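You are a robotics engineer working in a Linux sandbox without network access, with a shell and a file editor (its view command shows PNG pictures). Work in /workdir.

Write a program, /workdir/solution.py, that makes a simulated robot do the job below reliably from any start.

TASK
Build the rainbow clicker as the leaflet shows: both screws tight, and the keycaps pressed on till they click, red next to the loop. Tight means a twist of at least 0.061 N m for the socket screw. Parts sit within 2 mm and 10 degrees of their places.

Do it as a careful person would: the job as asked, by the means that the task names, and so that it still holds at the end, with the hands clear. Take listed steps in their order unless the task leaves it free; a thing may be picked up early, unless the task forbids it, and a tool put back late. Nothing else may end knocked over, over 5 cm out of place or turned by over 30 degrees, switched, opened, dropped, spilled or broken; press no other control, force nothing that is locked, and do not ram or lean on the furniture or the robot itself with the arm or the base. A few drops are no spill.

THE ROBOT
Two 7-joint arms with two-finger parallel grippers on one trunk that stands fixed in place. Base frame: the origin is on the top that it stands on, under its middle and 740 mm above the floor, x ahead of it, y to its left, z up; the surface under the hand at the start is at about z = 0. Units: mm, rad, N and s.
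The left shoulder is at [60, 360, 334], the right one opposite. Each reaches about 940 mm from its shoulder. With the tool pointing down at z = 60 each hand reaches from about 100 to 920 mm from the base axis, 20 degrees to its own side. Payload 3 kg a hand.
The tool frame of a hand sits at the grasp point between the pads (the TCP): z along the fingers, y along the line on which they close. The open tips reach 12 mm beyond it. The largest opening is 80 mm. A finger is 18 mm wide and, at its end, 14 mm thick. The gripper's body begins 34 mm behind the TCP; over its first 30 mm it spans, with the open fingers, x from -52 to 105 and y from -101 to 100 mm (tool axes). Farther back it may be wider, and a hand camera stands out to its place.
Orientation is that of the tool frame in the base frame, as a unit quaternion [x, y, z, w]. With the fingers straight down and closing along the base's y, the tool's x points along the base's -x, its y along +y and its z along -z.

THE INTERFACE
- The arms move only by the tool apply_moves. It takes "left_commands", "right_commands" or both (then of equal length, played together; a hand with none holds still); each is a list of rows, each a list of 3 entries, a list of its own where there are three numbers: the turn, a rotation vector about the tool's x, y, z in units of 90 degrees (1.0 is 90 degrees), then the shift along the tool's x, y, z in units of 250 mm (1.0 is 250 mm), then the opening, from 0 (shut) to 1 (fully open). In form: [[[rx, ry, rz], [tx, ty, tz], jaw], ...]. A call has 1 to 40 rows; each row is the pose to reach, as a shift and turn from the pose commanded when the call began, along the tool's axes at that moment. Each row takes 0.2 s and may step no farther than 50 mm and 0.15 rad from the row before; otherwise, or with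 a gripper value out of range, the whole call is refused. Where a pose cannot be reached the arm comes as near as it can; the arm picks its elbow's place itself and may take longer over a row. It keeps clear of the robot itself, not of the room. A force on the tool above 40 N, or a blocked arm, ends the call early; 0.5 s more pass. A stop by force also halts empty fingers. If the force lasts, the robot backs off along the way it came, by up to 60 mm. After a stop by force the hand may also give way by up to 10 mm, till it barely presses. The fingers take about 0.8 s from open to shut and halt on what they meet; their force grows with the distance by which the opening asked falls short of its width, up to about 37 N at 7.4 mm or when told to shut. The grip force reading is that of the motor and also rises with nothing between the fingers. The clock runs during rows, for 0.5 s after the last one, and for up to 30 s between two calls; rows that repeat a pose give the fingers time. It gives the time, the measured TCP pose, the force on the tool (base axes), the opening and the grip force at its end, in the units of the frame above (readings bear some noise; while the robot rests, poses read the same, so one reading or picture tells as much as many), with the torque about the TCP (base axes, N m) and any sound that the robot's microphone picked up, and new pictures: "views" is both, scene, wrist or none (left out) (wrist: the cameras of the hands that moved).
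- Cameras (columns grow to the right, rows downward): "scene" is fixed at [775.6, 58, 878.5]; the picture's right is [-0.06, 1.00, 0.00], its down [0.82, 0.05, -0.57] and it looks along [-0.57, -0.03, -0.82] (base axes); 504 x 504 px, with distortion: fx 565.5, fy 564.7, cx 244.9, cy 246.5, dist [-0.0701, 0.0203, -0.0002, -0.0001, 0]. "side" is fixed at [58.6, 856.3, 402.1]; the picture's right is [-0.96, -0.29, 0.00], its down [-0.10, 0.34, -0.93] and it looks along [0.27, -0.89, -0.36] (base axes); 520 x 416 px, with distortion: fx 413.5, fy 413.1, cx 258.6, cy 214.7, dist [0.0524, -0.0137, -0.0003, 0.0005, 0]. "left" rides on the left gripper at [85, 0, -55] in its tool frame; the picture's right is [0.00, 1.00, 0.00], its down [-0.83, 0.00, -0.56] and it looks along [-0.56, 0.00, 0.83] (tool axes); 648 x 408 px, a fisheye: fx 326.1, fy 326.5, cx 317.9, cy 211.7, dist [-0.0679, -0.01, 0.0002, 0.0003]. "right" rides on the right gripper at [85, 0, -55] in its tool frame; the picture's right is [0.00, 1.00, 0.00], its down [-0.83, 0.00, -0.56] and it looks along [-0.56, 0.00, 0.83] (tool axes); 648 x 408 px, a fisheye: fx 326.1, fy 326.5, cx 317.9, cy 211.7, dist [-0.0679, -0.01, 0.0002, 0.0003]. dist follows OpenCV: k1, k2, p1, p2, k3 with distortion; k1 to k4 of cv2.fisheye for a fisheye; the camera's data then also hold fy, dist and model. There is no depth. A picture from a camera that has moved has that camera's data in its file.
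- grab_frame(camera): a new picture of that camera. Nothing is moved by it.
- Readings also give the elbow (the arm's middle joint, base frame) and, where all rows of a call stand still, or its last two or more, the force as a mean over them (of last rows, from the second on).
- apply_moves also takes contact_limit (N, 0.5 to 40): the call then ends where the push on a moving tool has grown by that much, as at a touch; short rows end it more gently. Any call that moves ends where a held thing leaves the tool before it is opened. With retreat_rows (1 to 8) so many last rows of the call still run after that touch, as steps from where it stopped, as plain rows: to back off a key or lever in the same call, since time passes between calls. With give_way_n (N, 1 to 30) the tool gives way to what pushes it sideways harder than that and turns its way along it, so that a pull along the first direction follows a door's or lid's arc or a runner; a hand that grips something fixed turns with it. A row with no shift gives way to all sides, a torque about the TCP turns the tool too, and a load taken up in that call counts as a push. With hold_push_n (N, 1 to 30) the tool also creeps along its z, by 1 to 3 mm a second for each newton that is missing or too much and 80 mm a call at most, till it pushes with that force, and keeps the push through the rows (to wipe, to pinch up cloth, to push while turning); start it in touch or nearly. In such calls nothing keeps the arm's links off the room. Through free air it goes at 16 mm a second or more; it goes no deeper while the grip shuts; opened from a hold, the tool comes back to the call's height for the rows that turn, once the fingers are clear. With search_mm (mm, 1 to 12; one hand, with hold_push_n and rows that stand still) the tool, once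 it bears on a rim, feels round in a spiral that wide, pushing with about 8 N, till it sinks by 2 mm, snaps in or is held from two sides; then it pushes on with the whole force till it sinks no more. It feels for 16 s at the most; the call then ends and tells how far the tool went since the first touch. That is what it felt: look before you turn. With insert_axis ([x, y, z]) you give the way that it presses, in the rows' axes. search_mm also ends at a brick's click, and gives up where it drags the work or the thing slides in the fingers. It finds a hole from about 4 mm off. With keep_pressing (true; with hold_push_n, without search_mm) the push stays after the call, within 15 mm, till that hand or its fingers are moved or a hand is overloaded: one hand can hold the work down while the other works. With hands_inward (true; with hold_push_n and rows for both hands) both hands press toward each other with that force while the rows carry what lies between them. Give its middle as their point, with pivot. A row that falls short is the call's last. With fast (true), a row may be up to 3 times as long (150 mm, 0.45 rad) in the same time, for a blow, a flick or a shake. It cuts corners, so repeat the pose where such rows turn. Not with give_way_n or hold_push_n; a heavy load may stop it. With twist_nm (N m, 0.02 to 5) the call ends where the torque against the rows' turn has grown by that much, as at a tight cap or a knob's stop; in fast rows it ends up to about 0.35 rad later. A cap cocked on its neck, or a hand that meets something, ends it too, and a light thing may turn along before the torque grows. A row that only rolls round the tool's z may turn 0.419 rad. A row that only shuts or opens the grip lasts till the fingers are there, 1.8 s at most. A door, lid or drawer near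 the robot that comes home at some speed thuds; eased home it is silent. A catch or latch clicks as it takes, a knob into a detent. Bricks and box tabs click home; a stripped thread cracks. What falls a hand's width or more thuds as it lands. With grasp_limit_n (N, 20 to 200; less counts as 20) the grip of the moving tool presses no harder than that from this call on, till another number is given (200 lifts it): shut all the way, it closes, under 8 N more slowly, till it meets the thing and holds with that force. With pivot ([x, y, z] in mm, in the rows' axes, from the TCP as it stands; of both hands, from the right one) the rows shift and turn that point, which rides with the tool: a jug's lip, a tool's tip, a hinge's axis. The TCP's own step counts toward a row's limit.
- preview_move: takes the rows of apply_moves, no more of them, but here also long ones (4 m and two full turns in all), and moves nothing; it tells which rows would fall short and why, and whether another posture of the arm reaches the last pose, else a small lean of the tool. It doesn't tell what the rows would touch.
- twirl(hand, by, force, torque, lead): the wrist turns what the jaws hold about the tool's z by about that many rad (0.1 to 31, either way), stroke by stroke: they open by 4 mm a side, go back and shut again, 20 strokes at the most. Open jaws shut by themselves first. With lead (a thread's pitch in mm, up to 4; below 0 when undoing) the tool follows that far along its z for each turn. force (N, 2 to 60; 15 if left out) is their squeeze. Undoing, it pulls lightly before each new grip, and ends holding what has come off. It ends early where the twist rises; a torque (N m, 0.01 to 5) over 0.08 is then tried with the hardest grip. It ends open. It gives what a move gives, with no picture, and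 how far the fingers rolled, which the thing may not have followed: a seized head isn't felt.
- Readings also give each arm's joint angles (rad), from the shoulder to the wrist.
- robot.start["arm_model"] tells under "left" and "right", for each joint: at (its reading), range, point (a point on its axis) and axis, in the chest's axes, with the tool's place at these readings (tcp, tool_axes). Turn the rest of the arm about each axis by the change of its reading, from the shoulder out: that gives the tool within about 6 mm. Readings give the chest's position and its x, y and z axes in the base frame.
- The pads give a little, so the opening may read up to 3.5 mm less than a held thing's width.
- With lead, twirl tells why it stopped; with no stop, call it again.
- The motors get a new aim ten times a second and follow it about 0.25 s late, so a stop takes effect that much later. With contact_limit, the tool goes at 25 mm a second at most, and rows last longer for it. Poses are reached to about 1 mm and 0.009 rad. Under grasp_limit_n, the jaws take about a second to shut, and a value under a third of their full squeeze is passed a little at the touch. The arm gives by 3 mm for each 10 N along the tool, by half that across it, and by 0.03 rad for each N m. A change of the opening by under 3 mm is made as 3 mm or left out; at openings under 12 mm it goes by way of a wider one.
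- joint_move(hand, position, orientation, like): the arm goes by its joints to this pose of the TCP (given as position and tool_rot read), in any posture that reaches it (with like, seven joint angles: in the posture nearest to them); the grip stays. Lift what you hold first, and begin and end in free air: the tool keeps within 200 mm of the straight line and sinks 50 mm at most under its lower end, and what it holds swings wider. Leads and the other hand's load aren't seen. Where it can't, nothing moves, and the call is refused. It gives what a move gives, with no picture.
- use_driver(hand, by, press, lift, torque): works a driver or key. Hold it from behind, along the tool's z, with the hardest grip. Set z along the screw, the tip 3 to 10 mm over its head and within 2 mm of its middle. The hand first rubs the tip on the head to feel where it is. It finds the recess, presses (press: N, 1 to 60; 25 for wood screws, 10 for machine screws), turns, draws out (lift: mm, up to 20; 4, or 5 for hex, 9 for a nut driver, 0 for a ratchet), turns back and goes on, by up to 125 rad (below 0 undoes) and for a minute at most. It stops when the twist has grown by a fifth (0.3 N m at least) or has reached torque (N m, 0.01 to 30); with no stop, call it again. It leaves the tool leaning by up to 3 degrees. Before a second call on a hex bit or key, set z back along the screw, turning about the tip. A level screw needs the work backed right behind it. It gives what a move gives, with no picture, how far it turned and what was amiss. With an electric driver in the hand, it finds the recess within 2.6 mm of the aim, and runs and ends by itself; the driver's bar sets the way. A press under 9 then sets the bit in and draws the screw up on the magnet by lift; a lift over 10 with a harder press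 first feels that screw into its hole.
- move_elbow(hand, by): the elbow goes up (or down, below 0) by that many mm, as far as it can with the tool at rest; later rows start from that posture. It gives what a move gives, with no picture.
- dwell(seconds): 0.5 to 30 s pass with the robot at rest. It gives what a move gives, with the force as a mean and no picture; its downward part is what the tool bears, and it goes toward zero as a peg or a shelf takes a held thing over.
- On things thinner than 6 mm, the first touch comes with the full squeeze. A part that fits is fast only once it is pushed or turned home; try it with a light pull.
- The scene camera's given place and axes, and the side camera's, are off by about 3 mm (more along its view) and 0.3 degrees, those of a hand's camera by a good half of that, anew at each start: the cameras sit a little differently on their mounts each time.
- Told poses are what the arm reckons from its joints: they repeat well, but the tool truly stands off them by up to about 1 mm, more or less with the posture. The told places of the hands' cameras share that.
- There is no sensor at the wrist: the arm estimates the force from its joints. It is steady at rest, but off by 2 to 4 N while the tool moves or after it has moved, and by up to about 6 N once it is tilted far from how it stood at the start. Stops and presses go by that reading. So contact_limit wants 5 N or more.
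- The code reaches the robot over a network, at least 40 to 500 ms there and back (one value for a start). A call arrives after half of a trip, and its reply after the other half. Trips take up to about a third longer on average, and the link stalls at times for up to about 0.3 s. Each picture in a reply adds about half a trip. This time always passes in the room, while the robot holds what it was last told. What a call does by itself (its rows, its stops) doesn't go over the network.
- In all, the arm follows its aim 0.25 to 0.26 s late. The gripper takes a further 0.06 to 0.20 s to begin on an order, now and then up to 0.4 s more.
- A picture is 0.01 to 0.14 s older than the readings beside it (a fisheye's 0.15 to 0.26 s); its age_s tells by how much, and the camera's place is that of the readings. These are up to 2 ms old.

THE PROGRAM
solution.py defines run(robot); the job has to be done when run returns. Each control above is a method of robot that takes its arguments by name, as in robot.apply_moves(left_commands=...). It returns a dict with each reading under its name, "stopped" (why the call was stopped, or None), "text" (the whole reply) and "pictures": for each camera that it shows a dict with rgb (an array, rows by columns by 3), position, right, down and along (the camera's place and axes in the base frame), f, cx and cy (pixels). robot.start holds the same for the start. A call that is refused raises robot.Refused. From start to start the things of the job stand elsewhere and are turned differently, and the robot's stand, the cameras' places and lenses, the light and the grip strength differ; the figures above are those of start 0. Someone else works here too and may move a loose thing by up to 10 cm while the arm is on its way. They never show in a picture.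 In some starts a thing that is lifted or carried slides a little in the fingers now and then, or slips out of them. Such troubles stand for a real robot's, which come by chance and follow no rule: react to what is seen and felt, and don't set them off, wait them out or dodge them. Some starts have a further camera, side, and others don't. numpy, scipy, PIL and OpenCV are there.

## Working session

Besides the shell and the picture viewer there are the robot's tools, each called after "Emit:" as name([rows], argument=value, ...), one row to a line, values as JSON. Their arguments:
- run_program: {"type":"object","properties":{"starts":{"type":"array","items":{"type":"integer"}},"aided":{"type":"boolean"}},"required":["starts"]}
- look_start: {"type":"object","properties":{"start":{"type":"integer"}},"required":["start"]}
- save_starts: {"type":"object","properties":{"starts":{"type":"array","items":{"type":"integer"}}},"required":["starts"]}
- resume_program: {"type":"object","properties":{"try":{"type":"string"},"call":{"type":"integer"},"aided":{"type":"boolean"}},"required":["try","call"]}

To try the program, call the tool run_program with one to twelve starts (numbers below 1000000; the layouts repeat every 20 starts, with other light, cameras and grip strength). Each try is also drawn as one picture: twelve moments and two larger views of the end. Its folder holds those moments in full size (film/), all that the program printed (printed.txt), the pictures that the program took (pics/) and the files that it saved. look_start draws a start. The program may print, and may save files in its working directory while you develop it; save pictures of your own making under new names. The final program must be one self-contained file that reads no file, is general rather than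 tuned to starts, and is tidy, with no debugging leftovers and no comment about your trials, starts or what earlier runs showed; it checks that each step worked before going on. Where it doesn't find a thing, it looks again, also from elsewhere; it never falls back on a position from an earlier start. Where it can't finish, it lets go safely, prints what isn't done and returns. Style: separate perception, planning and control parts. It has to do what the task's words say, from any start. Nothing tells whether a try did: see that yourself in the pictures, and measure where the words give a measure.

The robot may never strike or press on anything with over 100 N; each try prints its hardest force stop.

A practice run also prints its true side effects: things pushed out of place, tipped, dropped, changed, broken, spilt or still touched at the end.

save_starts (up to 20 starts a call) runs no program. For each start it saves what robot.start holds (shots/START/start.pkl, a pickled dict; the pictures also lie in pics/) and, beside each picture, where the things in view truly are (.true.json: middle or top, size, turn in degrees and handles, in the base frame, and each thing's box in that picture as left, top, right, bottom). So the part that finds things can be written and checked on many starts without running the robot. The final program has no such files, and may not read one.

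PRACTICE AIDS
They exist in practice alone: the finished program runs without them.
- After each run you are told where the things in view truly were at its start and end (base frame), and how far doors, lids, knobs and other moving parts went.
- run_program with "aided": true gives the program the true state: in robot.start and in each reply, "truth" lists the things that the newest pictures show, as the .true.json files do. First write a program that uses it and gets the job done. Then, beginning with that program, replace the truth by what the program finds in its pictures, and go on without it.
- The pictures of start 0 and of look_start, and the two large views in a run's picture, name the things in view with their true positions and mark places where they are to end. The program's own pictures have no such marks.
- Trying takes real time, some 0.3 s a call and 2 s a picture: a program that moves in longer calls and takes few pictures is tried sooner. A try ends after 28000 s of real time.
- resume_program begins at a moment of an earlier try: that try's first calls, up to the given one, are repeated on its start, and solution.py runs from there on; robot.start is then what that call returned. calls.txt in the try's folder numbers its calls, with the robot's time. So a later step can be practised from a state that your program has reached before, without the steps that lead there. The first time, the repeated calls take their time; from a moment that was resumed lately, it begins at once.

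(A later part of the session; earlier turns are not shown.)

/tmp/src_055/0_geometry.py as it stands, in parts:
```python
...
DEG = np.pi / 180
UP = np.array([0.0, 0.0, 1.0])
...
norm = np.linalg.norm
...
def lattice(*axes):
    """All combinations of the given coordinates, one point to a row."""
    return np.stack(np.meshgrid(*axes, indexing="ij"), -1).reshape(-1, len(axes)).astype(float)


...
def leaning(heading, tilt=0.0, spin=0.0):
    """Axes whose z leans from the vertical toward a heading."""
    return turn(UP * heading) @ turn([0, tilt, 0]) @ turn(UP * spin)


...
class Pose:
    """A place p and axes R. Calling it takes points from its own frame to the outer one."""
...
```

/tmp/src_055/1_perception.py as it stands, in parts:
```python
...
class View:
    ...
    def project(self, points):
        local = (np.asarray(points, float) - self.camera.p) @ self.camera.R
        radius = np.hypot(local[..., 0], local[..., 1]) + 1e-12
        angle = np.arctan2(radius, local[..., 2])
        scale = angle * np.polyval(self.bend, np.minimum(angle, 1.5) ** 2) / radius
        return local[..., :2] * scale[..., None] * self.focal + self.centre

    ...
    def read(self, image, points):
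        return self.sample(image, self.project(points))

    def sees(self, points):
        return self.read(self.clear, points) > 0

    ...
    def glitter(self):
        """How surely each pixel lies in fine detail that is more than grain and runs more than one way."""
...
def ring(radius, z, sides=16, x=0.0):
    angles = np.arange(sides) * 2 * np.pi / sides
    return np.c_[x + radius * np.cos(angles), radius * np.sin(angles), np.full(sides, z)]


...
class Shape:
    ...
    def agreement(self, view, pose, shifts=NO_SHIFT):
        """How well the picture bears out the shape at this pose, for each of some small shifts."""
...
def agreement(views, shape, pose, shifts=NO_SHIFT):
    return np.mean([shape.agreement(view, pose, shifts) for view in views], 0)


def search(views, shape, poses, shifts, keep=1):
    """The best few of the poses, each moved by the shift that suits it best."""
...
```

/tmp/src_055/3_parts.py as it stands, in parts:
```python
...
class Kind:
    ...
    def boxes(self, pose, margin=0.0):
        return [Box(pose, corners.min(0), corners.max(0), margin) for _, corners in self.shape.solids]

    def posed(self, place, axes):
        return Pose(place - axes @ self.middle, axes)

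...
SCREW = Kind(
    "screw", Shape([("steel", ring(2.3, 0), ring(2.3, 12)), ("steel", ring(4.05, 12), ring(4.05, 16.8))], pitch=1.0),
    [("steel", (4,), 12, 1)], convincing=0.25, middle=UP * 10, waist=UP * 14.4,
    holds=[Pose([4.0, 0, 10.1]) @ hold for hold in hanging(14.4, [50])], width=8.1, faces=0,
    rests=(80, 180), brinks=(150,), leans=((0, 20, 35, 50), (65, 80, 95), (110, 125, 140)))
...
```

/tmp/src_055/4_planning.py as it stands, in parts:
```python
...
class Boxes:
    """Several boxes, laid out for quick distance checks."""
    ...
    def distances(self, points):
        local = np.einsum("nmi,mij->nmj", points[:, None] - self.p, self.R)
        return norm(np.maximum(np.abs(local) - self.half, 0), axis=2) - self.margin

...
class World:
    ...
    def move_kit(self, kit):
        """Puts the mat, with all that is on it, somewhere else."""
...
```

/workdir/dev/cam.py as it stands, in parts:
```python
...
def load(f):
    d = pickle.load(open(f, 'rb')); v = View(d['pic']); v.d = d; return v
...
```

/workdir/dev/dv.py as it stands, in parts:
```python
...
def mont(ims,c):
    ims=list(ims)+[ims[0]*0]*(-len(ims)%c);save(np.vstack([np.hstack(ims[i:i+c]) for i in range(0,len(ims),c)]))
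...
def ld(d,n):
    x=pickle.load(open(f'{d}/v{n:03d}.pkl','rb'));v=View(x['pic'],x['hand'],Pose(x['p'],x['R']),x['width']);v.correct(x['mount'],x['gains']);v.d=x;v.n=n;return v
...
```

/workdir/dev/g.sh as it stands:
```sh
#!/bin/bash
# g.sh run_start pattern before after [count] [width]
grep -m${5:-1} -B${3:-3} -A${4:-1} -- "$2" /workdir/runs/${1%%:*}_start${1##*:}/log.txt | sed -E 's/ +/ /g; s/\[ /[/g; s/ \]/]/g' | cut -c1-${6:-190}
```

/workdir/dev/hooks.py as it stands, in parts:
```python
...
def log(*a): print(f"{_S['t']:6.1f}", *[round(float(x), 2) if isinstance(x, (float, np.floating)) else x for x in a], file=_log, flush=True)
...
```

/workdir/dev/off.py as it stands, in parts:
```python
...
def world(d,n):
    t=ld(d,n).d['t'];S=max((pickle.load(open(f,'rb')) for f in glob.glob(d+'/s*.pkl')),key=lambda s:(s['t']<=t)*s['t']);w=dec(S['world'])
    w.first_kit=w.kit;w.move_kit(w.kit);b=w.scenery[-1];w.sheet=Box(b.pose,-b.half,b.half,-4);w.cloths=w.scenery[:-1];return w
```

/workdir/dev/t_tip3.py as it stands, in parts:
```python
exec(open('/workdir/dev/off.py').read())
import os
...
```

```bash
cd /workdir && dev/g.sh 055:192 "STEP 9" 0 150 1 175 | grep -v -E "POSTURE|elbow" | head -135
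```

```text
 901.5 STEP 9 fit_screw 94.0 real 903
 905.6 take see the screw left c2 [347.75 187.08 46.03] y90.0 t150.0 [-0.1 0.4 0.7 2.6 -0.9 0.9 -0.1] cpu0.3
 910.0 take see the screw left c5 [372.75 186.9 63.4] y-0.0 t180.0 [-0.7 0.3 1. 2.8 -1. 0.3 -1.9] cpu0.1
 912.8 take see the screw left c18 [382.75 214.58 63.4] y60.0 t180.0 [-0.6 0.2 0.8 2.8 -0.7 0.2 -1.1] cpu0.1
 913.7 fit screw [93, 94, 95] [405.58 234.39 6.67] y-167.4 t80.0 s0.29 True TRUE [-0.5 0.4 -1.1] y-45.0 t80
 918.3 take see the screw left c57 [351.24 213.8 66.71] y-60.0 t165.0 [-0.9 0.4 1.2 2.7 -0.9 0.7 -3.] cpu0.2
 919.1 fit screw [93, 94, 95, 96] [405.48 234.44 6.67] y-167.0 t80.0 s0.30 True TRUE [-0.4 0.4 -1.1] y-45.0 t80
 927.4 take see the screw left c0 [156. -215.18 38.05] y-90.0 t150.0 [0.7 0.8 0.5 2. -2.1 0.1 -1.6] cpu0.7
 934.0 take see the screw left c25 [129.1 -223.57 58.72] y30.0 t165.0 [0.7 0.7 0.7 2.1 -0.4 0.4 -1.] cpu0.1
 949.8 take see the screw right c65 [142.81 -156.85 55.11] y-120.0 t120.0 [0.2 0.6 0.8 2.5 -0.4 1.3 0.4] cpu0.2
 950.7 fit screw [97, 98, 99] [141.08 -258.84 -1.32] y-0.6 t80.0 s0.04 True TRUE [103.6 498.9 28.9] y-13.0 t0
 959.7 take see the screw right c2 [277.44 -457.32 38.05] y120.0 t150.0 [-0.7 0.2 0.2 2.9 0.4 0.6 0.1] cpu0.6
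 962.8 take see the screw right c14 [339. -429.55 48.37] y90.0 t165.0 [-0.6 0.1 0.4 2.9 0.9 0.3 0.5] cpu0.4
 965.5 take see the screw right c38 [357. -478.74 55.11] y90.0 t120.0 [-0.9 0.4 0.2 2.5 0.7 1.2 0.2] cpu0.1
 969.8 take see the screw right c16 [418.37 -292.15 89.15] y150.0 t150.0 [-0.4 0.2 0.5 2.5 0.2 0.9 0.4] cpu0.1
 976.9 take see the screw right c41 [438.71 -308.85 94.49] y30.0 t165.0 [-0.4 0.1 0.5 2.6 -0.3 0.7 -3.3] cpu0.3
 981.0 take see the screw right c41 [443. -301.42 94.49] y-90.0 t165.0 [-0.4 0.1 0.5 2.7 0.7 0.4 -2.] cpu0.2
 984.2 take see the screw right c16 [360.15 -243.63 89.15] y-120.0 t150.0 [0. 0.1 0.5 2.7 -0.4 0.9 -0.2] cpu0.1
 988.7 take see the screw right c41 [396.71 -243.15 94.49] y-30.0 t165.0 [-0.2 0.1 0.5 2.7 0.3 0.6 -2.6] cpu0.2
 992.4 take see the screw right c43 [353.71 -254.79 94.49] y60.0 t165.0 [-0.1 -0. 0.5 2.9 -0.3 0.6 -3.6] cpu0.3
1000.4 take see the screw right c0 [418.41 -452.82 38.05] y120.0 t150.0 [-0.5 0.4 0.1 2.5 0.4 0.8 0.3] cpu0.1
1007.3 take see the screw right c25 [390.92 -459. 58.72] y-0.0 t165.0 [-0.8 0.2 0.5 2.7 -0.4 0.5 -3.1] cpu0.1
1011.6 take see the screw right c28 [396. -408.92 58.72] y-90.0 t165.0 [-0.8 0.2 0.6 2.8 0.6 0.3 -2.4] cpu0.1
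1046.1 take see the screw right c1 [553.06 -384.78 48.37] y150.0 t165.0 [-0.6 0.5 0.5 2.2 -0.2 0.7 0.6] cpu0.1
1050.7 take see the screw right c21 [587. -374. 99.42] y-90.0 t180.0 [-0.9 0.5 0.8 2.3 -0.7 0.6 -1.1] cpu0.1
1053.8 take see the screw right c31 [530. -305. 99.42] y-0.0 t180.0 [-1.1 0.6 1.1 2.4 -0.9 0.7 -2.4] cpu0.1
1054.7 fit screw [120, 121, 122] [525.98 -380.17 5.47] y170.1 t75.8 s0.06 False TRUE [-120.8 613.4 -0.5] y-45.0 t80
1062.9 take see the screw right c0 [520. -552.82 38.05] y90.0 t150.0 [-1. 0.6 0.5 2.2 0.3 0.7 0.8] cpu0.2
1069.9 take see the screw right c25 [493.1 -544.43 58.72] y-30.0 t165.0 [-1.5 0.8 1. 2.2 -0.8 0.9 -2.5] cpu0.1
1074.1 take see the screw right c26 [514.92 -463. 58.72] y-0.0 t165.0 [-0.8 0.5 0.6 2.3 -0.5 0.8 -3.] cpu0.1
1082.5 take see the screw right c0 [414. -586.82 38.05] y90.0 t150.0 [-0.6 0.4 -0.1 2.4 0.6 0.8 0.4] cpu0.4
1089.6 take see the screw right c25 [387.1 -578.43 58.72] y-30.0 t165.0 [-1. 0.3 0.4 2.6 -0.2 0.6 -3.1] cpu0.2
1092.4 take see the screw right c27 [408.92 -497. 58.72] y-0.0 t165.0 [-0.9 0.3 0.5 2.6 -0.4 0.6 -3.2] cpu0.1
1099.6 take see the screw right c2 [196.44 27.81 79.84] y-30.0 t165.0 [-0.8 -0.3 2.2 2.6 0.1 0.4 -1.3] cpu0.4
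1103.1 take see the screw right c3 [238. 32.68 86.89] y60.0 t180.0 [-1.4 -0.2 2.6 2.6 0.3 0.4 -3.3] cpu0.1
1110.1 take see the screw right c18 [242.82 1.03 86.89] y150.0 t180.0 [-1.3 -0.2 2.5 2.7 0.3 0.3 1.4] cpu0.1
1111.0 fit screw [129, 130, 131] [260.39 45.29 30.16] y150.8 t80.0 s0.07 True TRUE [-0.2 190.7 -2.6] y-13.0 t0
1118.2 take see the screw right c17 [282.88 -442.95 74.66] y120.0 t135.0 [-2. 0.6 1.2 2.7 -0.3 1. 0.7] cpu0.8
1126.0 take see the screw right c45 [232.25 -236.74 121.89] y-120.0 t120.0 [-1.1 -0.4 2. 2.6 0.1 1.4 -0.4] cpu0.7
1136.3 take see the screw right c60 [187. -468.74 55.11] y90.0 t120.0 [-1.2 0.3 0.1 2.8 0.4 1.1 0.] cpu1.2
1140.9 take see the screw right c16 [344.37 -270.15 89.15] y150.0 t150.0 [-0.5 0.1 0.7 2.8 0.4 0.8 0.3] cpu0.3
1148.8 take see the screw right c54 [210.07 -207.85 55.11] y-60.0 t120.0 [-0.6 -0.7 2.2 2.8 -0. 0.8 -0.6] cpu0.7
1161.8 take see the screw right c53 [357.56 -211.3 99.42] y120.0 t180.0 [-1.5 0.2 1.8 2.9 -0.5 0.3 1.9] cpu2.1
1162.7 fit screw [135, 136, 137] [306.64 -233.34 -1.32] y-94.9 t80.0 s0.36 True TRUE [91.1 474.6 6.9] y-45.0 t80
1162.7 SETBACK found no way to take the screw v137
1202.8 change True 40s
1217.0 change True 13s
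1234.5 change True 16s
1248.8 change True 13s
1263.1 change True 13s
1273.4 change True 23s
1275.2 take get at the screw left c195 [302.26 -243.04 10.89] y178.1 t165.0 [1.3 0.7 -0.1 1.8 -0.4 0.5 1.5] cpu6.0
1276.0 pick v138 d [-1.12 -0.46 0.] [5.5 -0. -1.] ag-0.01 es0.27 TRUE [90.7 474.1 6.9] y-45.0 t80
1276.0 SETBACK the screw is no longer where it was v138
1289.9 take see the screw right c16 [350.11 -243.15 89.15] y180.0 t150.0 [-0.2 0.1 0.5 2.7 0.1 0.9 0.2] cpu0.2
1295.0 take see the screw right c56 [209.88 -203. 55.11] y-60.0 t120.0 [0.4 0.5 0.8 2.7 -1. 1.4 0.1] cpu0.6
1303.5 take see the screw right c53 [357.37 -206.46 99.42] y120.0 t180.0 [-0.5 -0.1 1.1 2.9 0.3 0.3 1.3] cpu0.5
1304.3 fit screw [139, 140, 141] [300.96 -246.59 12.78] y104.5 t140.2 s0.36 False TRUE [94.6 484.8 0.7] y-45.0 t80
1309.9 take see the screw right c77 [288.06 -392.42 121.89] y120.0 t120.0 [-0.7 0.1 0.2 2.7 0.5 1.3 0.2] cpu1.9
1310.8 fit screw [139, 140, 141, 142] [301.71 -258.4 3.42] y71.6 t72.4 s0.36 False TRUE [95.5 483.4 1.] y-45.0 t80
1310.8 SETBACK found no way to take the screw v142
1345.7 change True 35s
1359.8 change True 13s
1360.8 take get at the screw right c164 [301.37 -248.88 10.89] y1.2 t165.0 [1.7 0.4 -0.8 2.8 2.5 0.1 1.6] cpu7.7
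1361.6 pick v143 d [-2.07 -0.19 0.] [3.6 0.4 -1.2] ag-0.03 es0.22 TRUE [97. 483.6 1.] y-45.0 t80
1361.6 SETBACK the screw is no longer where it was v143
1387.4 change True 24s
1389.4 take see the screw right c0 [390. -614.82 38.05] y90.0 t150.0 [-0.8 0.4 0.1 2.4 0.5 0.8 0.4] cpu10.5
1396.3 take see the screw right c25 [363.1 -606.43 58.72] y-30.0 t165.0 [-1.2 0.3 0.5 2.6 -0.3 0.6 -3.] cpu0.2
1399.1 take see the screw right c26 [384.92 -525. 58.72] y-0.0 t165.0 [-1.1 0.3 0.6 2.6 -0.5 0.6 -3.2] cpu0.1
1410.0 take see the screw left c18 [429.59 519.87 89.15] y-120.0 t150.0 [-0.5 0.3 0. 2.4 0.3 1. 0.3] cpu0.1
1418.1 take see the screw left c22 [468. 513. 99.42] y-0.0 t180.0 [-0.3 0.2 -0.1 2.6 0. 0.4 -3.5] cpu0.1
1426.5 take see the screw left c78 [399. 469.83 97.6] y-90.0 t165.0 [-0.8 0. 0.4 2.8 0.5 0.5 0.8] cpu0.2
1427.3 fit screw [147, 148, 149] [473.33 455.36 -1.32] y-147.6 t80.0 s0.03 True TRUE [-69.3 -217.9 6.9] y-45.0 t80
1434.2 take see the screw right c0 [304.82 -518. 38.05] y180.0 t150.0 [-0.5 0.2 0. 2.7 -0.4 0.7 -0.1] cpu0.1
1439.2 take see the screw right c25 [305. -512.92 58.72] y-90.0 t165.0 [-0.8 0.1 0.3 2.9 0.6 0.4 -2.7] cpu0.6
1444.0 take see the screw right c50 [363.15 -531.19 55.11] y-150.0 t120.0 [-0.1 0.5 -0.1 2.3 -0.6 1.2 -0.3] cpu1.2
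1444.8 fit screw [150, 151, 152] [219.76 -502.94 -1.32] y2.9 t80.0 s-0.00 True TRUE [25. 742.5 28.9] y-13.0 t0
1449.5 take see the screw right c0 [230.82 -494.41 38.05] y150.0 t150.0 [-0.4 0.1 -0.3 2.9 -0. 0.6 -0.1] cpu0.6
1452.6 take see the screw right c52 [232.15 -567.93 55.11] y150.0 t120.0 [-0.4 0.5 -0.3 2.4 -0.1 1.3 -0.2] cpu0.9
1457.2 take see the screw right c52 [96.07 -512.15 55.11] y60.0 t120.0 [-1. 0.4 -0.6 2.8 0.6 1.2 -0.2] cpu0.5
1458.1 fit screw [153, 154, 155] [168.71 -478.92 -1.32] y1.9 t80.0 s-0.02 True TRUE [76. 718.6 28.9] y-13.0 t0
1463.2 take see the screw right c0 [300.41 -522.82 38.05] y120.0 t150.0 [-0.4 0.3 -0.3 2.7 0.4 0.7 0.] cpu0.1
1469.8 take see the screw right c25 [323. -478.92 58.72] y-90.0 t165.0 [-0.4 0.1 0. 2.9 0.7 0.4 -2.7] cpu1.0
1475.1 take see the screw right c25 [296.1 -525.51 58.72] y30.0 t165.0 [-0.5 0.1 -0.2 2.9 -0.7 0.4 -3.6] cpu1.3
1475.9 fit screw [156, 157, 158] [290.26 -484.49 -1.32] y-179.7 t80.0 s-0.04 True TRUE [-29. 724.5 28.9] y-13.0 t0
1483.8 take see the screw right c16 [362.15 -384.37 89.15] y120.0 t150.0 [-0.2 0. -0. 2.8 0.5 0.8 0.4] cpu0.6
1490.7 take see the screw right c41 [398.71 -307.15 94.49] y-30.0 t165.0 [0.2 0. -0.1 2.8 0.3 0.6 -2.8] cpu0.5
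1498.3 take see the screw right c52 [326.81 -449.15 55.11] y120.0 t120.0 [-0.3 0.5 -0.3 2.4 0.5 1.3 0.] cpu0.7
1499.2 fit screw [159, 160, 161] [352.94 -360.81 -1.32] y-163.3 t80.0 s-0.01 True TRUE [52. 596.2 6.9] y-45.0 t80
1537.7 take see the screw right c0 [214.82 -560.41 38.05] y150.0 t150.0 [-0.7 0.2 -0.1 2.8 -0.2 0.7 -0.1] cpu0.4
1541.7 take see the screw right c51 [216.15 -633.93 55.11] y150.0 t120.0 [-0.7 0.5 -0.1 2.3 -0.3 1.4 -0.2] cpu1.6
1545.3 take see the screw right c53 [279.15 -524.81 55.11] y150.0 t120.0 [-0.6 0.5 0. 2.4 -0.1 1.3 -0.] cpu1.0
1546.1 fit screw [170, 171, 172] [152.25 -551.72 -1.32] y5.5 t80.0 s0.05 True TRUE [92.5 790.9 28.9] y-13.0 t0
1550.2 take see the screw right c0 [168.41 -586.82 38.05] y120.0 t150.0 [-0.9 0.2 -0.2 2.8 0. 0.7 -0.1] cpu0.2
1554.0 take see the screw right c52 [241.93 -588.15 55.11] y120.0 t120.0 [-0.8 0.5 -0.1 2.3 0.1 1.4 -0.] cpu1.3
1558.1 take see the screw right c52 [132.81 -651.15 55.11] y120.0 t120.0 [-1. 0.5 -0.2 2.3 -0.1 1.4 -0.2] cpu0.8
1559.7 fit screw [173, 174, 175] [142.1 -555.2 -1.32] y-0.7 t80.0 s-0.11 True TRUE [102.6 795.3 28.9] y-13.0 t0
1565.2 take see the screw right c16 [500.15 -398.37 89.15] y120.0 t150.0 [-0.4 0.3 0.2 2.3 0.4 0.9 0.5] cpu0.1
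1572.0 take see the screw right c41 [509.42 -423. 94.49] y-0.0 t165.0 [-0.8 0.4 0.7 2.4 -0.4 0.8 -3.] cpu0.1
1575.6 take see the screw right c42 [473.71 -289.73 94.49] y30.0 t165.0 [-0.7 0.3 0.8 2.5 -0.5 0.8 -3.1] cpu0.1
1577.2 fit screw [176, 177, 178] [469.05 -353.83 -1.32] y2.6 t80.0 s0.00 True TRUE [-80.3 586.5 6.9] y-45.0 t80
1586.0 take see the screw right c16 [344.3 -230. 89.15] y180.0 t150.0 [-0.9 0.3 1.2 2.7 -0.2 0.9 0.5] cpu0.9
1591.9 take see the screw right c55 [237. -147.26 55.11] y-90.0 t120.0 [-1. -0.8 2.2 2.5 0.2 1.2 -0.6] cpu0.6
1604.3 take see the screw right c76 [359.26 -368.14 121.89] y150.0 t120.0 [-1.2 0.5 0.9 2.4 -0. 1.4 0.5] cpu5.3
1605.1 fit screw [179, 180, 181] [308.41 -225.22 -1.32] y106.7 t80.0 s0.41 True TRUE [91. 450.3 6.9] y-45.0 t80
1605.1 SETBACK found no way to take the screw v181
1647.5 change True 42s
1648.5 take get at the screw right c200 [302.03 -215.9 10.89] y-178.3 t165.0 [0.7 0.3 -0.3 2.7 -2.6 0.1 -3.3] cpu11.0
1649.3 pick v182 d [0.46 0.11 -0.] [2.7 -0. -0.5] ag0.09 es0.47 TRUE [91. 450.3 6.9] y-45.0 t80
1652.6 STOP right the force on the tool changed by as much as was asked None [-1.6 2.1 3.4] 32.8
1652.6 SETBACK the right arm was stopped: stopped in row 7 (right hand): the force on the tool changed by as much as was asked; the commanded pose now lies on the row's line, 
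1669.6 change True 14s
1685.0 fit_case v185 [-0.42 -0.04 -0.05] ag0.67 es0.82
1694.4 take see the screw right c16 [343.94 -237.95 89.15] y150.0 t150.0 [0.3 0.1 -0.1 2.7 0.5 0.8 0.3] cpu0.3
1702.0 take see the screw right c42 [266.72 -157.08 94.49] y60.0 t165.0 [1.1 -0.1 -0.3 2.9 -0.2 0.6 -3.3] cpu0.5
1707.6 take see the screw right c55 [209.65 -175.64 55.11] y-60.0 t120.0 [1.3 0.3 0. 2.7 -0.7 1.1 -0.1] cpu0.6
1708.4 fit screw [186, 187, 188] [305.98 -209.92 -1.32] y-88.7 t80.0 s0.34 True TRUE [90.8 451.2 6.9] y-45.0 t80
1715.4 take see the screw right c75 [370.05 -230.12 97.6] y-120.0 t165.0 [0.8 0. -0.4 2.8 -0.3 0.6 -0.4] cpu2.8
1716.2 fit screw [186, 187, 188, 189] [306.15 -209.86 -1.32] y-90.2 t80.0 s0.35 True TRUE [90.9 451.1 6.9] y-45.0 t80
1716.2 SETBACK found no way to take the screw v189
1757.1 change True 41s
1777.3 change True 19s
1779.3 take get at the screw right c195 [302.58 -219.7 10.89] y-0.2 t165.0 [1.7 0.4 -0.7 2.7 2.5 0.1 1.7] cpu8.3
1780.1 pick v190 d [1.7 -1.55 -0.] [9. -0. -1.6] ag-0.18 es0.10 TRUE [90.5 452.6 6.9] y-45.0 t80
1780.1 SETBACK the screw is no longer where it was v190
1794.3 change True 12s
1796.4 take see the screw right c1 [555.06 -205.22 48.37] y-150.0 t165.0 [0.3 0.5 -0. 2.1 -0.1 0.8 -0.1] cpu1.8
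1801.1 take see the screw right c21 [562.7 -170.44 99.42] y-30.0 t180.0 [-0. 0.4 0.4 2.3 -0.3 0.5 -2.1] cpu0.1
1806.6 take see the screw right c31 [577.56 -185.3 99.42] y120.0 t180.0 [0.6 0.4 -0.3 2.2 0.2 0.5 1.2] cpu0.1
1806.6 GIVEUP TimeoutError()
1808.0 STEP 10 tighten -94.0 real 1840
1815.7 take see the screwdriver right c3 [386.55 -109.79 134.4] y120.0 t180.0 [0.9 -0. -0.2 2.7 -0. 0.4 1.7] cpu0.1
1821.4 take see the screwdriver right c3 [356.55 -92.47 134.4] y-0.0 t180.0 [0.9 -0. -0.2 2.7 -0. 0.4 -2.4] cpu0.1
1822.3 fit_standing_driver v194 d [0.29 -0.37 0.] [-0. 0. -0.] ag0.68 es0.64 TRUE [0. 0.5 0.] y-92.0 t3
```

```bash
cd /workdir && cat dev/dv.py | head -40; python - <<'E'
exec(open('/workdir/dev/off.py').read())
d='runs/055_start192'
ims=[]
for ns,p in (((93,94,95,96),(398,231,7)),((135,136,137,138),(306,-240,0)),((179,180,181,182),(305,-218,0))):
    for n in ns:
        v=ld(d,n);c=np.int32(v.project(np.array(p,float)));im=np.pad(v.rgb,((60,60),(60,60),(0,0)))[c[1]:c[1]+120,c[0]:c[0]+120]
        im=np.clip(cv2.resize(im,None,fx=3,fy=3,interpolation=cv2.INTER_CUBIC),0,255).astype(np.uint8);cv2.putText(im,str(n),(2,14),0,.5,(255,0,0));ims.append(im)
mont(ims,4)
E
```

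```text
import glob,pickle,sys,time
exec(compile(''.join(open(f).read() for f in sorted(glob.glob('/workdir/src/*.py'))),'sol','exec'))
np.set_printoptions(precision=2,suppress=True,linewidth=170)
def old(f):
    d=pickle.load(open(f,'rb'));v=View(d['pic'],d['hand'],Pose(d['p'],d['R']),d['width']);v.d=d;return v
def save(im,f='/workdir/pics/a.png'): im=np.clip(im,0,255).astype(np.uint8);cv2.imwrite(f,np.ascontiguousarray(im[...,::-1]) if im.ndim==3 else im)
def mont(ims,c):
    ims=list(ims)+[ims[0]*0]*(-len(ims)%c);save(np.vstack([np.hstack(ims[i:i+c]) for i in range(0,len(ims),c)]))
def drawbox(im,v,b,col=(255,0,0)):
    P=b.points()
    for i in range(8):
        for k in (1,2,4):
            if not i&k: cv2.polylines(im,[np.int32(v.project(np.linspace(P[i],P[i|k],12)))],False,col)
def crop(v,c,items=(),r=18,n=240,text='',gain=True):
    uv=v.project(c);h=r*v.scale(c);k=n/(2*h);M=np.float32([[k,0,n/2-k*uv[0]],[0,k,n/2-k*uv[1]]])
    im=cv2.warpAffine(v.rgb,M,(n,n),flags=cv2.INTER_CUBIC)
    if gain: im=im*min(3,200/np.percentile(im,97))
    im=np.clip(im,0,255).astype(np.uint8)
    for sh,p in items:
        for _,_,px,_ in sh.lines(v,p,sh.hulls(v,p)):
            for q in px: cv2.circle(im,tuple(np.int32(np.round((q-uv)*k+n/2))),1,(255,0,255),-1)
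    cv2.putText(im,text,(2,12),0,.42,(255,255,0));return im
def ld(d,n):
    x=pickle.load(open(f'{d}/v{n:03d}.pkl','rb'));v=View(x['pic'],x['hand'],Pose(x['p'],x['R']),x['width']);v.correct(x['mount'],x['gains']);v.d=x;v.n=n;return v
def wld(d,n):
    x=ld(d,n).d;kit=Pose(*x['kit']);cal={}
    for f in sorted(glob.glob(d+'/v*.pkl'))[::-1]:
        y=pickle.load(open(f,'rb'));cal.setdefault(y['hand'],(y['mount'],y['gains']))
        if len(cal)==2:break
    V=[ld(d,k) for k in range(2*len(SURVEY))]
    for v in V:v.correct(*cal[v.hand])
    return World(kit,find_leaflet(V,kit),find_cloths(V,kit)),V
MID={'switch':9.3,'screw':8.5}
```

View /workdir/pics/a.png

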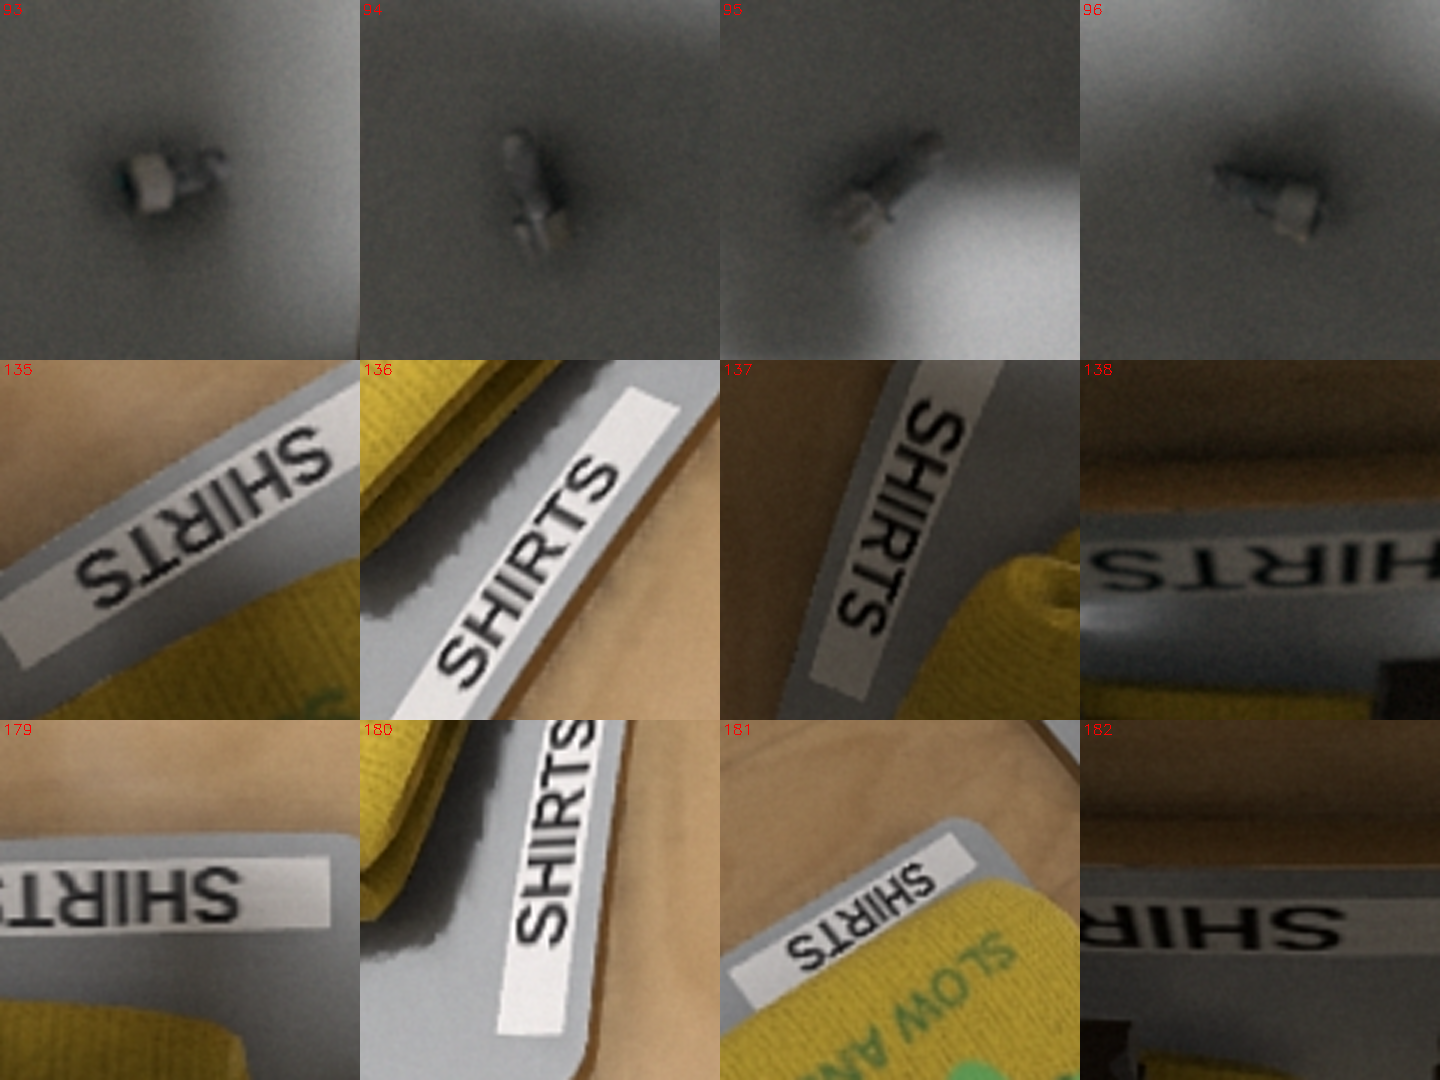

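```bash
cd /workdir && ls runs | sed 's/_.*//' | sort | uniq -c | tail -22 | tr '\n' ' '; cat > dev/t_scr.py <<'E'
exec(open('/workdir/dev/off.py').read())
import re
rows=[]
for d in sorted(glob.glob('runs/0[345]*_start*')):
    if int(d[5:8])<37: continue
    try: L=open(d+'/log.txt').read().splitlines()
    except: continue
    for l in L:
        m=re.search(r'fit screw \[([\d, ]+)\] \[([-\d. e+]+)\] y([-\d.]+) t([-\d.]+) s([-\d.]+) (\w+) TRUE \[([-\d. e+]+)\]',l)
        if not m: continue
        s=float(m[5])
        err=norm(np.array(m[7].split(),float))
        if s<0.12 and err>12: continue
        ns=eval(m[1]);p=np.array(m[2].split(),float);y,t=float(m[3]),float(m[4])
        pose=Pose(p,leaning((y+180*(t>90))*DEG,t*DEG))
        try: V=[ld(d,n) for n in ns]
        except: continue
        ag=agreement(V,SCREW.shape,pose)[0]
        mid=pose(UP*8.5);F=[]
        for v in V:
            g=np.float32(v.glitter()*v.clear)
            f=[v.read(g,pose(lattice([0],[0],np.arange(1,16.)))).mean()]
            for r in (15,18,22):
                pts=mid+ring(r,-2,32);f.append(v.read(g,pts).sum()/max(8,v.sees(pts).sum()))
            F.append(f)
        rival=max(agreement(V,SCREW.shape,Pose(mid,leaning(a))@Pose(-mid)@pose,np.vstack([ring(r,0,40) for r in (17,19,21,23)])).max() for a in np.arange(0,2*np.pi,np.pi/2))
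        rows.append((d[5:],ns,s,err,m[6],ag,rival,*np.mean(F,0),p))
pickle.dump(rows,open('/tmp/scr.pkl','wb'))
print(len(rows))
E
time python dev/t_scr.py; python - <<'E'
import pickle,numpy as np
R=pickle.load(open('/tmp/scr.pkl','rb'))
pos=[r for r in R if r[3]<4];neg=[r for r in R if r[3]>12]
print(len(pos),len(neg))
f=lambda r:f"{r[0]} {r[1][-1]} s{r[2]:.2f} e{r[3]:.0f} {r[4][0]} ag{r[5]:.2f} riv{r[6]:.2f} in{r[7]:.2f} ring {r[8]:.2f} {r[9]:.2f} {r[10]:.2f} {r[11].round()}"
print('neg');[print(f(r)) for r in sorted(neg,key=lambda r:-r[2])[:28]]
print('pos');[print(f(r)) for r in sorted(pos,key=lambda r:r[2])[:22]]
print('pos by rival');[print(f(r)) for r in sorted(pos,key=lambda r:r[2]-r[6])[:12]]
print(np.percentile([r[6] for r in pos],[5,25,50,75,95,99]))
E
```

```text
      1 032       1 033       4 034       1 035       1 036      12 037       3 038      12 039       1 041       3 042       1 043       1 045       1 046      12 047       4 048      12 049      12 050       6 051      12 052       1 053      12 054      12 055 598
441 146
neg
051_start141 136 s0.42 e471 F ag0.28 riv0.34 in1.00 ring 0.30 0.22 0.26 [ 313. -377.   -3.]
049_start101 242 s0.41 e467 F ag0.37 riv0.29 in0.87 ring 0.24 0.21 0.21 [ 311. -388.   15.]
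055_start192 181 s0.41 e459 T ag0.41 riv0.29 in1.00 ring 0.32 0.30 0.34 [ 308. -225.   -1.]
051_start149 132 s0.40 e128 T ag0.45 riv0.38 in0.87 ring 0.29 0.26 0.20 [208. 240.  19.]
037_start32 93 s0.39 e533 F ag0.45 riv0.30 in0.99 ring 0.44 0.41 0.41 [ 298. -226.   19.]
037_start33 87 s0.39 e504 F ag0.42 riv0.31 in1.00 ring 0.20 0.21 0.25 [ 330. -434.   -6.]
049_start101 243 s0.39 e467 F ag0.42 riv0.26 in0.91 ring 0.23 0.20 0.17 [ 309. -388.   15.]
037_start32 88 s0.38 e543 F ag0.43 riv0.31 in0.89 ring 0.42 0.35 0.36 [ 299. -235.   19.]
051_start141 156 s0.37 e470 F ag0.32 riv0.24 in1.00 ring 0.25 0.22 0.22 [ 313. -390.   10.]
051_start149 83 s0.37 e123 T ag0.37 riv0.27 in0.93 ring 0.27 0.26 0.22 [202. 227.   5.]
037_start33 82 s0.36 e491 F ag0.32 riv0.32 in1.00 ring 0.36 0.36 0.32 [ 330. -420.   -3.]
051_start149 101 s0.36 e122 T ag0.36 riv0.38 in0.99 ring 0.23 0.27 0.18 [208. 242.   5.]
051_start149 106 s0.36 e25 F ag0.44 riv0.12 in0.82 ring 0.38 0.27 0.22 [258. 131.   3.]
055_start192 137 s0.36 e483 T ag0.35 riv0.30 in1.00 ring 0.41 0.49 0.39 [ 307. -233.   -1.]
055_start192 141 s0.36 e494 F ag0.42 riv0.34 in1.00 ring 0.19 0.14 0.18 [ 301. -247.   13.]
055_start192 142 s0.36 e493 F ag0.27 riv0.21 in1.00 ring 0.22 0.20 0.20 [ 302. -258.    3.]
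037_start32 89 s0.35 e542 F ag0.41 riv0.29 in0.92 ring 0.43 0.36 0.37 [ 299. -235.   19.]
037_start32 103 s0.35 e550 T ag0.35 riv0.23 in1.00 ring 0.32 0.34 0.34 [ 307. -255.    2.]
037_start33 83 s0.35 e492 F ag0.15 riv0.29 in1.00 ring 0.39 0.35 0.28 [ 330. -421.   -1.]
037_start33 88 s0.35 e502 F ag-0.19 riv0.25 in0.21 ring 0.34 0.24 0.13 [ 323. -446.   -0.]
037_start33 107 s0.35 e504 F ag0.19 riv0.23 in1.00 ring 0.23 0.21 0.16 [ 323. -449.   -1.]
051_start141 137 s0.35 e472 F ag0.33 riv0.29 in1.00 ring 0.33 0.25 0.23 [ 314. -394.   -2.]
051_start149 95 s0.35 e124 F ag0.46 riv0.40 in1.00 ring 0.35 0.24 0.24 [210. 231.  15.]
055_start192 189 s0.35 e460 T ag0.34 riv0.26 in1.00 ring 0.24 0.26 0.24 [ 306. -210.   -1.]
037_start32 94 s0.34 e533 F ag0.34 riv0.33 in1.00 ring 0.44 0.40 0.38 [ 298. -226.   19.]
037_start32 98 s0.34 e544 F ag0.31 riv0.24 in0.99 ring 0.26 0.26 0.26 [ 299. -249.    9.]
037_start33 98 s0.34 e504 F ag-0.11 riv0.25 in0.30 ring 0.36 0.21 0.13 [ 323. -449.    2.]
051_start149 96 s0.34 e125 T ag0.34 riv0.34 in0.96 ring 0.31 0.27 0.22 [202. 228.   5.]
pos
051_start146 76 s0.23 e1 T ag0.23 riv0.04 in0.73 ring 0.23 0.25 0.21 [189.  68.   6.]
051_start146 110 s0.24 e1 T ag0.24 riv0.03 in0.69 ring 0.15 0.16 0.19 [188.  68.   6.]
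049_start109 226 s0.26 e3 T ag0.26 riv0.01 in0.98 ring 0.18 0.08 0.06 [305. 121.   1.]
051_start149 69 s0.27 e1 F ag0.46 riv0.12 in0.96 ring 0.31 0.32 0.30 [243. 116.  20.]
050_start112 281 s0.28 e1 T ag0.28 riv0.04 in0.83 ring 0.16 0.11 0.18 [437. 340.  -2.]
051_start146 111 s0.28 e1 T ag0.28 riv0.08 in0.74 ring 0.19 0.18 0.17 [188.  67.   6.]
055_start192 95 s0.29 e1 T ag0.28 riv-0.13 in0.80 ring 0.05 0.05 0.05 [406. 234.   7.]
050_start116 100 s0.30 e1 T ag0.30 riv0.13 in0.87 ring 0.18 0.12 0.09 [378. 263.  10.]
051_start146 30 s0.30 e1 T ag0.30 riv-0.19 in0.87 ring 0.01 0.01 0.00 [356.  69.   6.]
051_start149 105 s0.30 e1 F ag0.51 riv0.15 in0.94 ring 0.37 0.38 0.42 [244. 116.  20.]
055_start192 96 s0.30 e1 T ag0.30 riv-0.13 in0.84 ring 0.08 0.06 0.06 [405. 234.   7.]
051_start146 72 s0.31 e1 T ag0.31 riv0.02 in0.81 ring 0.16 0.15 0.17 [188.  67.   6.]
047_start65 92 s0.33 e1 T ag0.33 riv-0.12 in0.99 ring 0.03 0.01 0.01 [341.  36.   7.]
050_start112 260 s0.33 e3 T ag0.33 riv0.17 in0.89 ring 0.26 0.26 0.19 [443. 342.  -2.]
050_start112 261 s0.33 e3 T ag0.33 riv0.14 in0.90 ring 0.22 0.22 0.18 [441. 341.  -2.]
051_start146 73 s0.33 e1 T ag0.33 riv0.04 in0.84 ring 0.16 0.15 0.17 [188.  67.   6.]
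052_start153 102 s0.33 e0 T ag0.33 riv-0.04 in0.83 ring 0.06 0.04 0.05 [ 446. -105.    8.]
054_start167 93 s0.33 e1 T ag0.33 riv0.03 in0.95 ring 0.05 0.05 0.06 [407. 254.   5.]
047_start65 93 s0.34 e1 T ag0.35 riv-0.14 in0.98 ring 0.02 0.00 0.01 [341.  36.   7.]
050_start127 84 s0.34 e1 T ag0.34 riv0.02 in1.00 ring 0.14 0.08 0.10 [342. 205.   2.]
054_start167 98 s0.34 e0 T ag0.34 riv-0.09 in0.96 ring 0.07 0.05 0.04 [336.  24.   5.]
054_start172 86 s0.34 e1 T ag0.34 riv-0.18 in0.70 ring 0.01 0.01 0.01 [367. -60.   3.]
pos by rival
051_start149 105 s0.30 e1 F ag0.51 riv0.15 in0.94 ring 0.37 0.38 0.42 [244. 116.  20.]
051_start149 69 s0.27 e1 F ag0.46 riv0.12 in0.96 ring 0.31 0.32 0.30 [243. 116.  20.]
050_start112 260 s0.33 e3 T ag0.33 riv0.17 in0.89 ring 0.26 0.26 0.19 [443. 342.  -2.]
050_start112 256 s0.35 e1 T ag0.35 riv0.18 in1.00 ring 0.21 0.17 0.19 [438. 341.  -2.]
050_start116 100 s0.30 e1 T ag0.30 riv0.13 in0.87 ring 0.18 0.12 0.09 [378. 263.  10.]
050_start112 257 s0.38 e1 T ag0.38 riv0.21 in1.00 ring 0.27 0.21 0.22 [438. 341.  -2.]
054_start176 73 s0.39 e2 T ag0.39 riv0.20 in1.00 ring 0.22 0.14 0.10 [377. 263.   4.]
051_start146 76 s0.23 e1 T ag0.23 riv0.04 in0.73 ring 0.23 0.25 0.21 [189.  68.   6.]
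051_start149 113 s0.35 e2 F ag0.51 riv0.16 in0.93 ring 0.34 0.28 0.29 [241. 117.  20.]
050_start112 261 s0.33 e3 T ag0.33 riv0.14 in0.90 ring 0.22 0.22 0.18 [441. 341.  -2.]
051_start146 111 s0.28 e1 T ag0.28 riv0.08 in0.74 ring 0.19 0.18 0.17 [188.  67.   6.]
051_start146 110 s0.24 e1 T ag0.24 riv0.03 in0.69 ring 0.15 0.16 0.19 [188.  68.   6.]
[-0.15896171 -0.12545491 -0.08127806 -0.01536437  0.17195834  0.20260629]
real	3m2.357s
user	2m54.747s
sys	0m5.659s
```

```bash
cd /workdir && cat > dev/t_scr2.py <<'E'
exec(open('/workdir/dev/off.py').read())
import re
R=pickle.load(open('/tmp/scr.pkl','rb'))
out=[]
for r in R:
    if not((r[3]<4 and (r[6]>0.0 or r[2]<0.36)) or (r[3]>12 and r[2]>0.17)): continue
    d='runs/'+r[0];ns=r[1]
    l=[l for l in open(d+'/log.txt') if f'fit screw {ns}' in l][0]
    m=re.search(r'fit screw \[([\d, ]+)\] \[([-\d. e+]+)\] y([-\d.]+) t([-\d.]+)',l)
    y,t=float(m[3]),float(m[4]);pose=Pose(r[11],leaning((y+180*(t>90))*DEG,t*DEG));V=[ld(d,n) for n in ns]
    try: w=world(d,ns[-1])
    except Exception as e: continue
    w.move_kit(Pose(*V[-1].d['kit']))
    mid=pose(SCREW.middle);sh=np.vstack([ring(k,0,40) for k in (18,20,22,24)])
    A=np.max([agreement(V,SCREW.shape,SCREW.posed(mid,leaning(a)@pose.R),sh) for a in np.arange(4)*np.pi/2],0)
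    free=Boxes(w.fixtures+[w.body]+[b for p in w.parts if p.kind is not SCREW and not p.held for b in p.kind.boxes(p.pose)]).distances(mid+sh).min(1)>10
    out.append((r[0],ns[-1],r[2],r[3],A.max(),np.max(A[free],initial=-0.2),np.percentile(A,90),np.percentile(A,75),r[11]))
pickle.dump(out,open('/tmp/scr2.pkl','wb'))
f=lambda r:f"{r[0]} {r[1]} s{r[2]:.2f} e{r[3]:.0f} riv{r[4]:.2f} free{r[5]:.2f} p90 {r[6]:.2f} p75 {r[7]:.2f} {r[8].round()}"
k=lambda r:r[2]-0.6*max(r[5],-0.12)
print('neg');[print(f(r),round(k(r),2)) for r in sorted([r for r in out if r[3]>12],key=k)[::-1][:16]]
print('pos');[print(f(r),round(k(r),2)) for r in sorted([r for r in out if r[3]<4],key=k)[:18]]
E
time python dev/t_scr2.py
```

```text
Traceback (most recent call last):
  File "/workdir/dev/t_scr2.py", line 8, in <module>
    l=[l for l in open(d+'/log.txt') if f'fit screw {ns}' in l][0]
      ~~~~~~~~~~~~~~~~~~~~~~~~~~~~~~~~~~~~~~~~~~~~~~~~~~~~~~~~~^^^
IndexError: list index out of range

real	0m0.354s
user	0m0.512s
sys	0m0.024s
```

```bash
cd /workdir && grep -h "fit screw" runs/037_start32/log.txt | head -2; python - <<'E'
import pickle
R=pickle.load(open('/tmp/scr.pkl','rb'));print(R[0][:3])
E
sed -i "s/if f'fit screw {ns}' in l\]/if 'fit screw' in l and str(ns).replace(' ','') in l.replace(' ','')]/" dev/t_scr2.py; time python dev/t_scr2.py
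```

```text
 813.6   fit screw [73, 74, 75] [360.45 245.05  10.28] y-165.8 t80.0 s0.50 True TRUE [ 0.6 -0.  -0.7] y-41.0 t80
 865.9   fit screw [77, 78, 79] [355.17  68.78  10.28] y-61.0 t80.0 s0.47 True TRUE [ 0.8 -0.5 -0.7] y62.0 t80
('037_start21', (120, 121, 122), 0.39)Traceback (most recent call last):
  File "/workdir/dev/t_scr2.py", line 8, in <module>
    l=[l for l in open(d+'/log.txt') if 'fit screw' in l and str(ns).replace(' ','') in l.replace(' ','')][0]
      ~~~~~~~~~~~~~~~~~~~~~~~~~~~~~~~~~~~~~~~~~~~~~~~~~~~~~~~~~~~~~~~~~~~~~~~~~~~~~~~~~~~~~~~~~~~~~~~~~~~~^^^
IndexError: list index out of range

real	0m0.316s
user	0m0.481s
sys	0m0.024s
```

```bash
cd /workdir && sed -i "s/str(ns).replace/str(list(ns)).replace/" dev/t_scr2.py; time python dev/t_scr2.py
```

```text
neg
051_start149 106 s0.36 e25 riv0.10 free-0.12 p90 0.03 p75 -0.07 [258. 131.   3.] 0.43
051_start149 109 s0.28 e39 riv-0.02 free-0.08 p90 -0.09 p75 -0.13 [215. 134.   4.] 0.33
051_start149 121 s0.24 e154 riv-0.14 free-0.16 p90 -0.20 p75 -0.21 [392. 181.   5.] 0.31
052_start112 170 s0.24 e112 riv-0.11 free-0.11 p90 -0.15 p75 -0.18 [381. 292.  19.] 0.31
055_start188 97 s0.23 e26 riv0.09 free-0.16 p90 -0.02 p75 -0.13 [290. 162.  23.] 0.3
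051_start149 125 s0.23 e179 riv-0.18 free-0.18 p90 -0.20 p75 -0.20 [394. 230.   5.] 0.3
051_start149 110 s0.27 e43 riv-0.05 free-0.05 p90 -0.10 p75 -0.15 [205. 132.   3.] 0.3
052_start112 134 s0.25 e120 riv0.09 free-0.08 p90 -0.04 p75 -0.16 [349. 191.   6.] 0.3
050_start125 46 s0.25 e174 riv0.10 free-0.08 p90 0.02 p75 -0.08 [270. 350.  -0.] 0.3
049_start100 272 s0.25 e145 riv-0.07 free-0.07 p90 -0.12 p75 -0.15 [357.  21.   2.] 0.29
054_start165 35 s0.22 e171 riv0.13 free-0.14 p90 -0.02 p75 -0.14 [273. 346.   2.] 0.29
052_start112 171 s0.22 e110 riv-0.14 free-0.14 p90 -0.18 p75 -0.20 [380. 292.   6.] 0.29
051_start149 122 s0.22 e153 riv-0.15 free-0.17 p90 -0.19 p75 -0.21 [377. 171.   5.] 0.29
051_start141 107 s0.22 e35 riv0.05 free-0.20 p90 -0.03 p75 -0.07 [241.  48.  25.] 0.29
050_start125 45 s0.22 e171 riv0.08 free-0.15 p90 -0.06 p75 -0.13 [271. 344.   2.] 0.29
047_start65 27 s0.22 e172 riv0.06 free-0.16 p90 -0.04 p75 -0.14 [274. 354.  -1.] 0.29
pos
051_start149 105 s0.30 e1 riv0.13 free0.13 p90 0.03 p75 -0.02 [244. 116.  20.] 0.22
051_start149 69 s0.27 e1 riv0.12 free0.07 p90 0.03 p75 -0.06 [243. 116.  20.] 0.23
050_start112 261 s0.33 e3 riv0.13 free0.13 p90 0.06 p75 -0.00 [441. 341.  -2.] 0.25
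050_start112 281 s0.28 e1 riv0.05 free0.05 p90 -0.02 p75 -0.06 [437. 340.  -2.] 0.25
050_start112 260 s0.33 e3 riv0.12 free0.12 p90 0.05 p75 0.01 [443. 342.  -2.] 0.26
050_start112 256 s0.35 e1 riv0.12 free0.12 p90 0.05 p75 -0.00 [438. 341.  -2.] 0.28
050_start112 257 s0.38 e1 riv0.13 free0.13 p90 0.04 p75 -0.02 [438. 341.  -2.] 0.3
049_start109 226 s0.26 e3 riv-0.02 free-0.07 p90 -0.09 p75 -0.14 [305. 121.   1.] 0.3
050_start112 271 s0.36 e1 riv0.10 free0.10 p90 0.02 p75 -0.01 [436. 340.  -2.] 0.3
051_start146 76 s0.23 e1 riv0.04 free-0.15 p90 -0.02 p75 -0.08 [189.  68.   6.] 0.3
051_start146 110 s0.24 e1 riv0.02 free-0.20 p90 -0.05 p75 -0.11 [188.  68.   6.] 0.31
051_start149 113 s0.35 e2 riv0.15 free0.06 p90 -0.00 p75 -0.08 [241. 117.  20.] 0.32
055_start195 95 s0.36 e2 riv0.08 free0.06 p90 -0.05 p75 -0.13 [ 319. -101.    7.] 0.32
037_start39 79 s0.40 e1 riv0.08 free0.08 p90 -0.09 p75 -0.16 [440. 232.  -2.] 0.35
051_start146 111 s0.28 e1 riv0.06 free-0.18 p90 -0.04 p75 -0.10 [188.  67.   6.] 0.35
055_start192 95 s0.29 e1 riv-0.18 free-0.18 p90 -0.21 p75 -0.21 [406. 234.   7.] 0.36
052_start112 183 s0.36 e1 riv-0.02 free-0.02 p90 -0.06 p75 -0.09 [430. 397.  -2.] 0.37
050_start116 100 s0.30 e1 riv0.14 free-0.16 p90 -0.01 p75 -0.18 [378. 263.  10.] 0.37
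real	0m54.575s
user	0m51.493s
sys	0m3.137s
```

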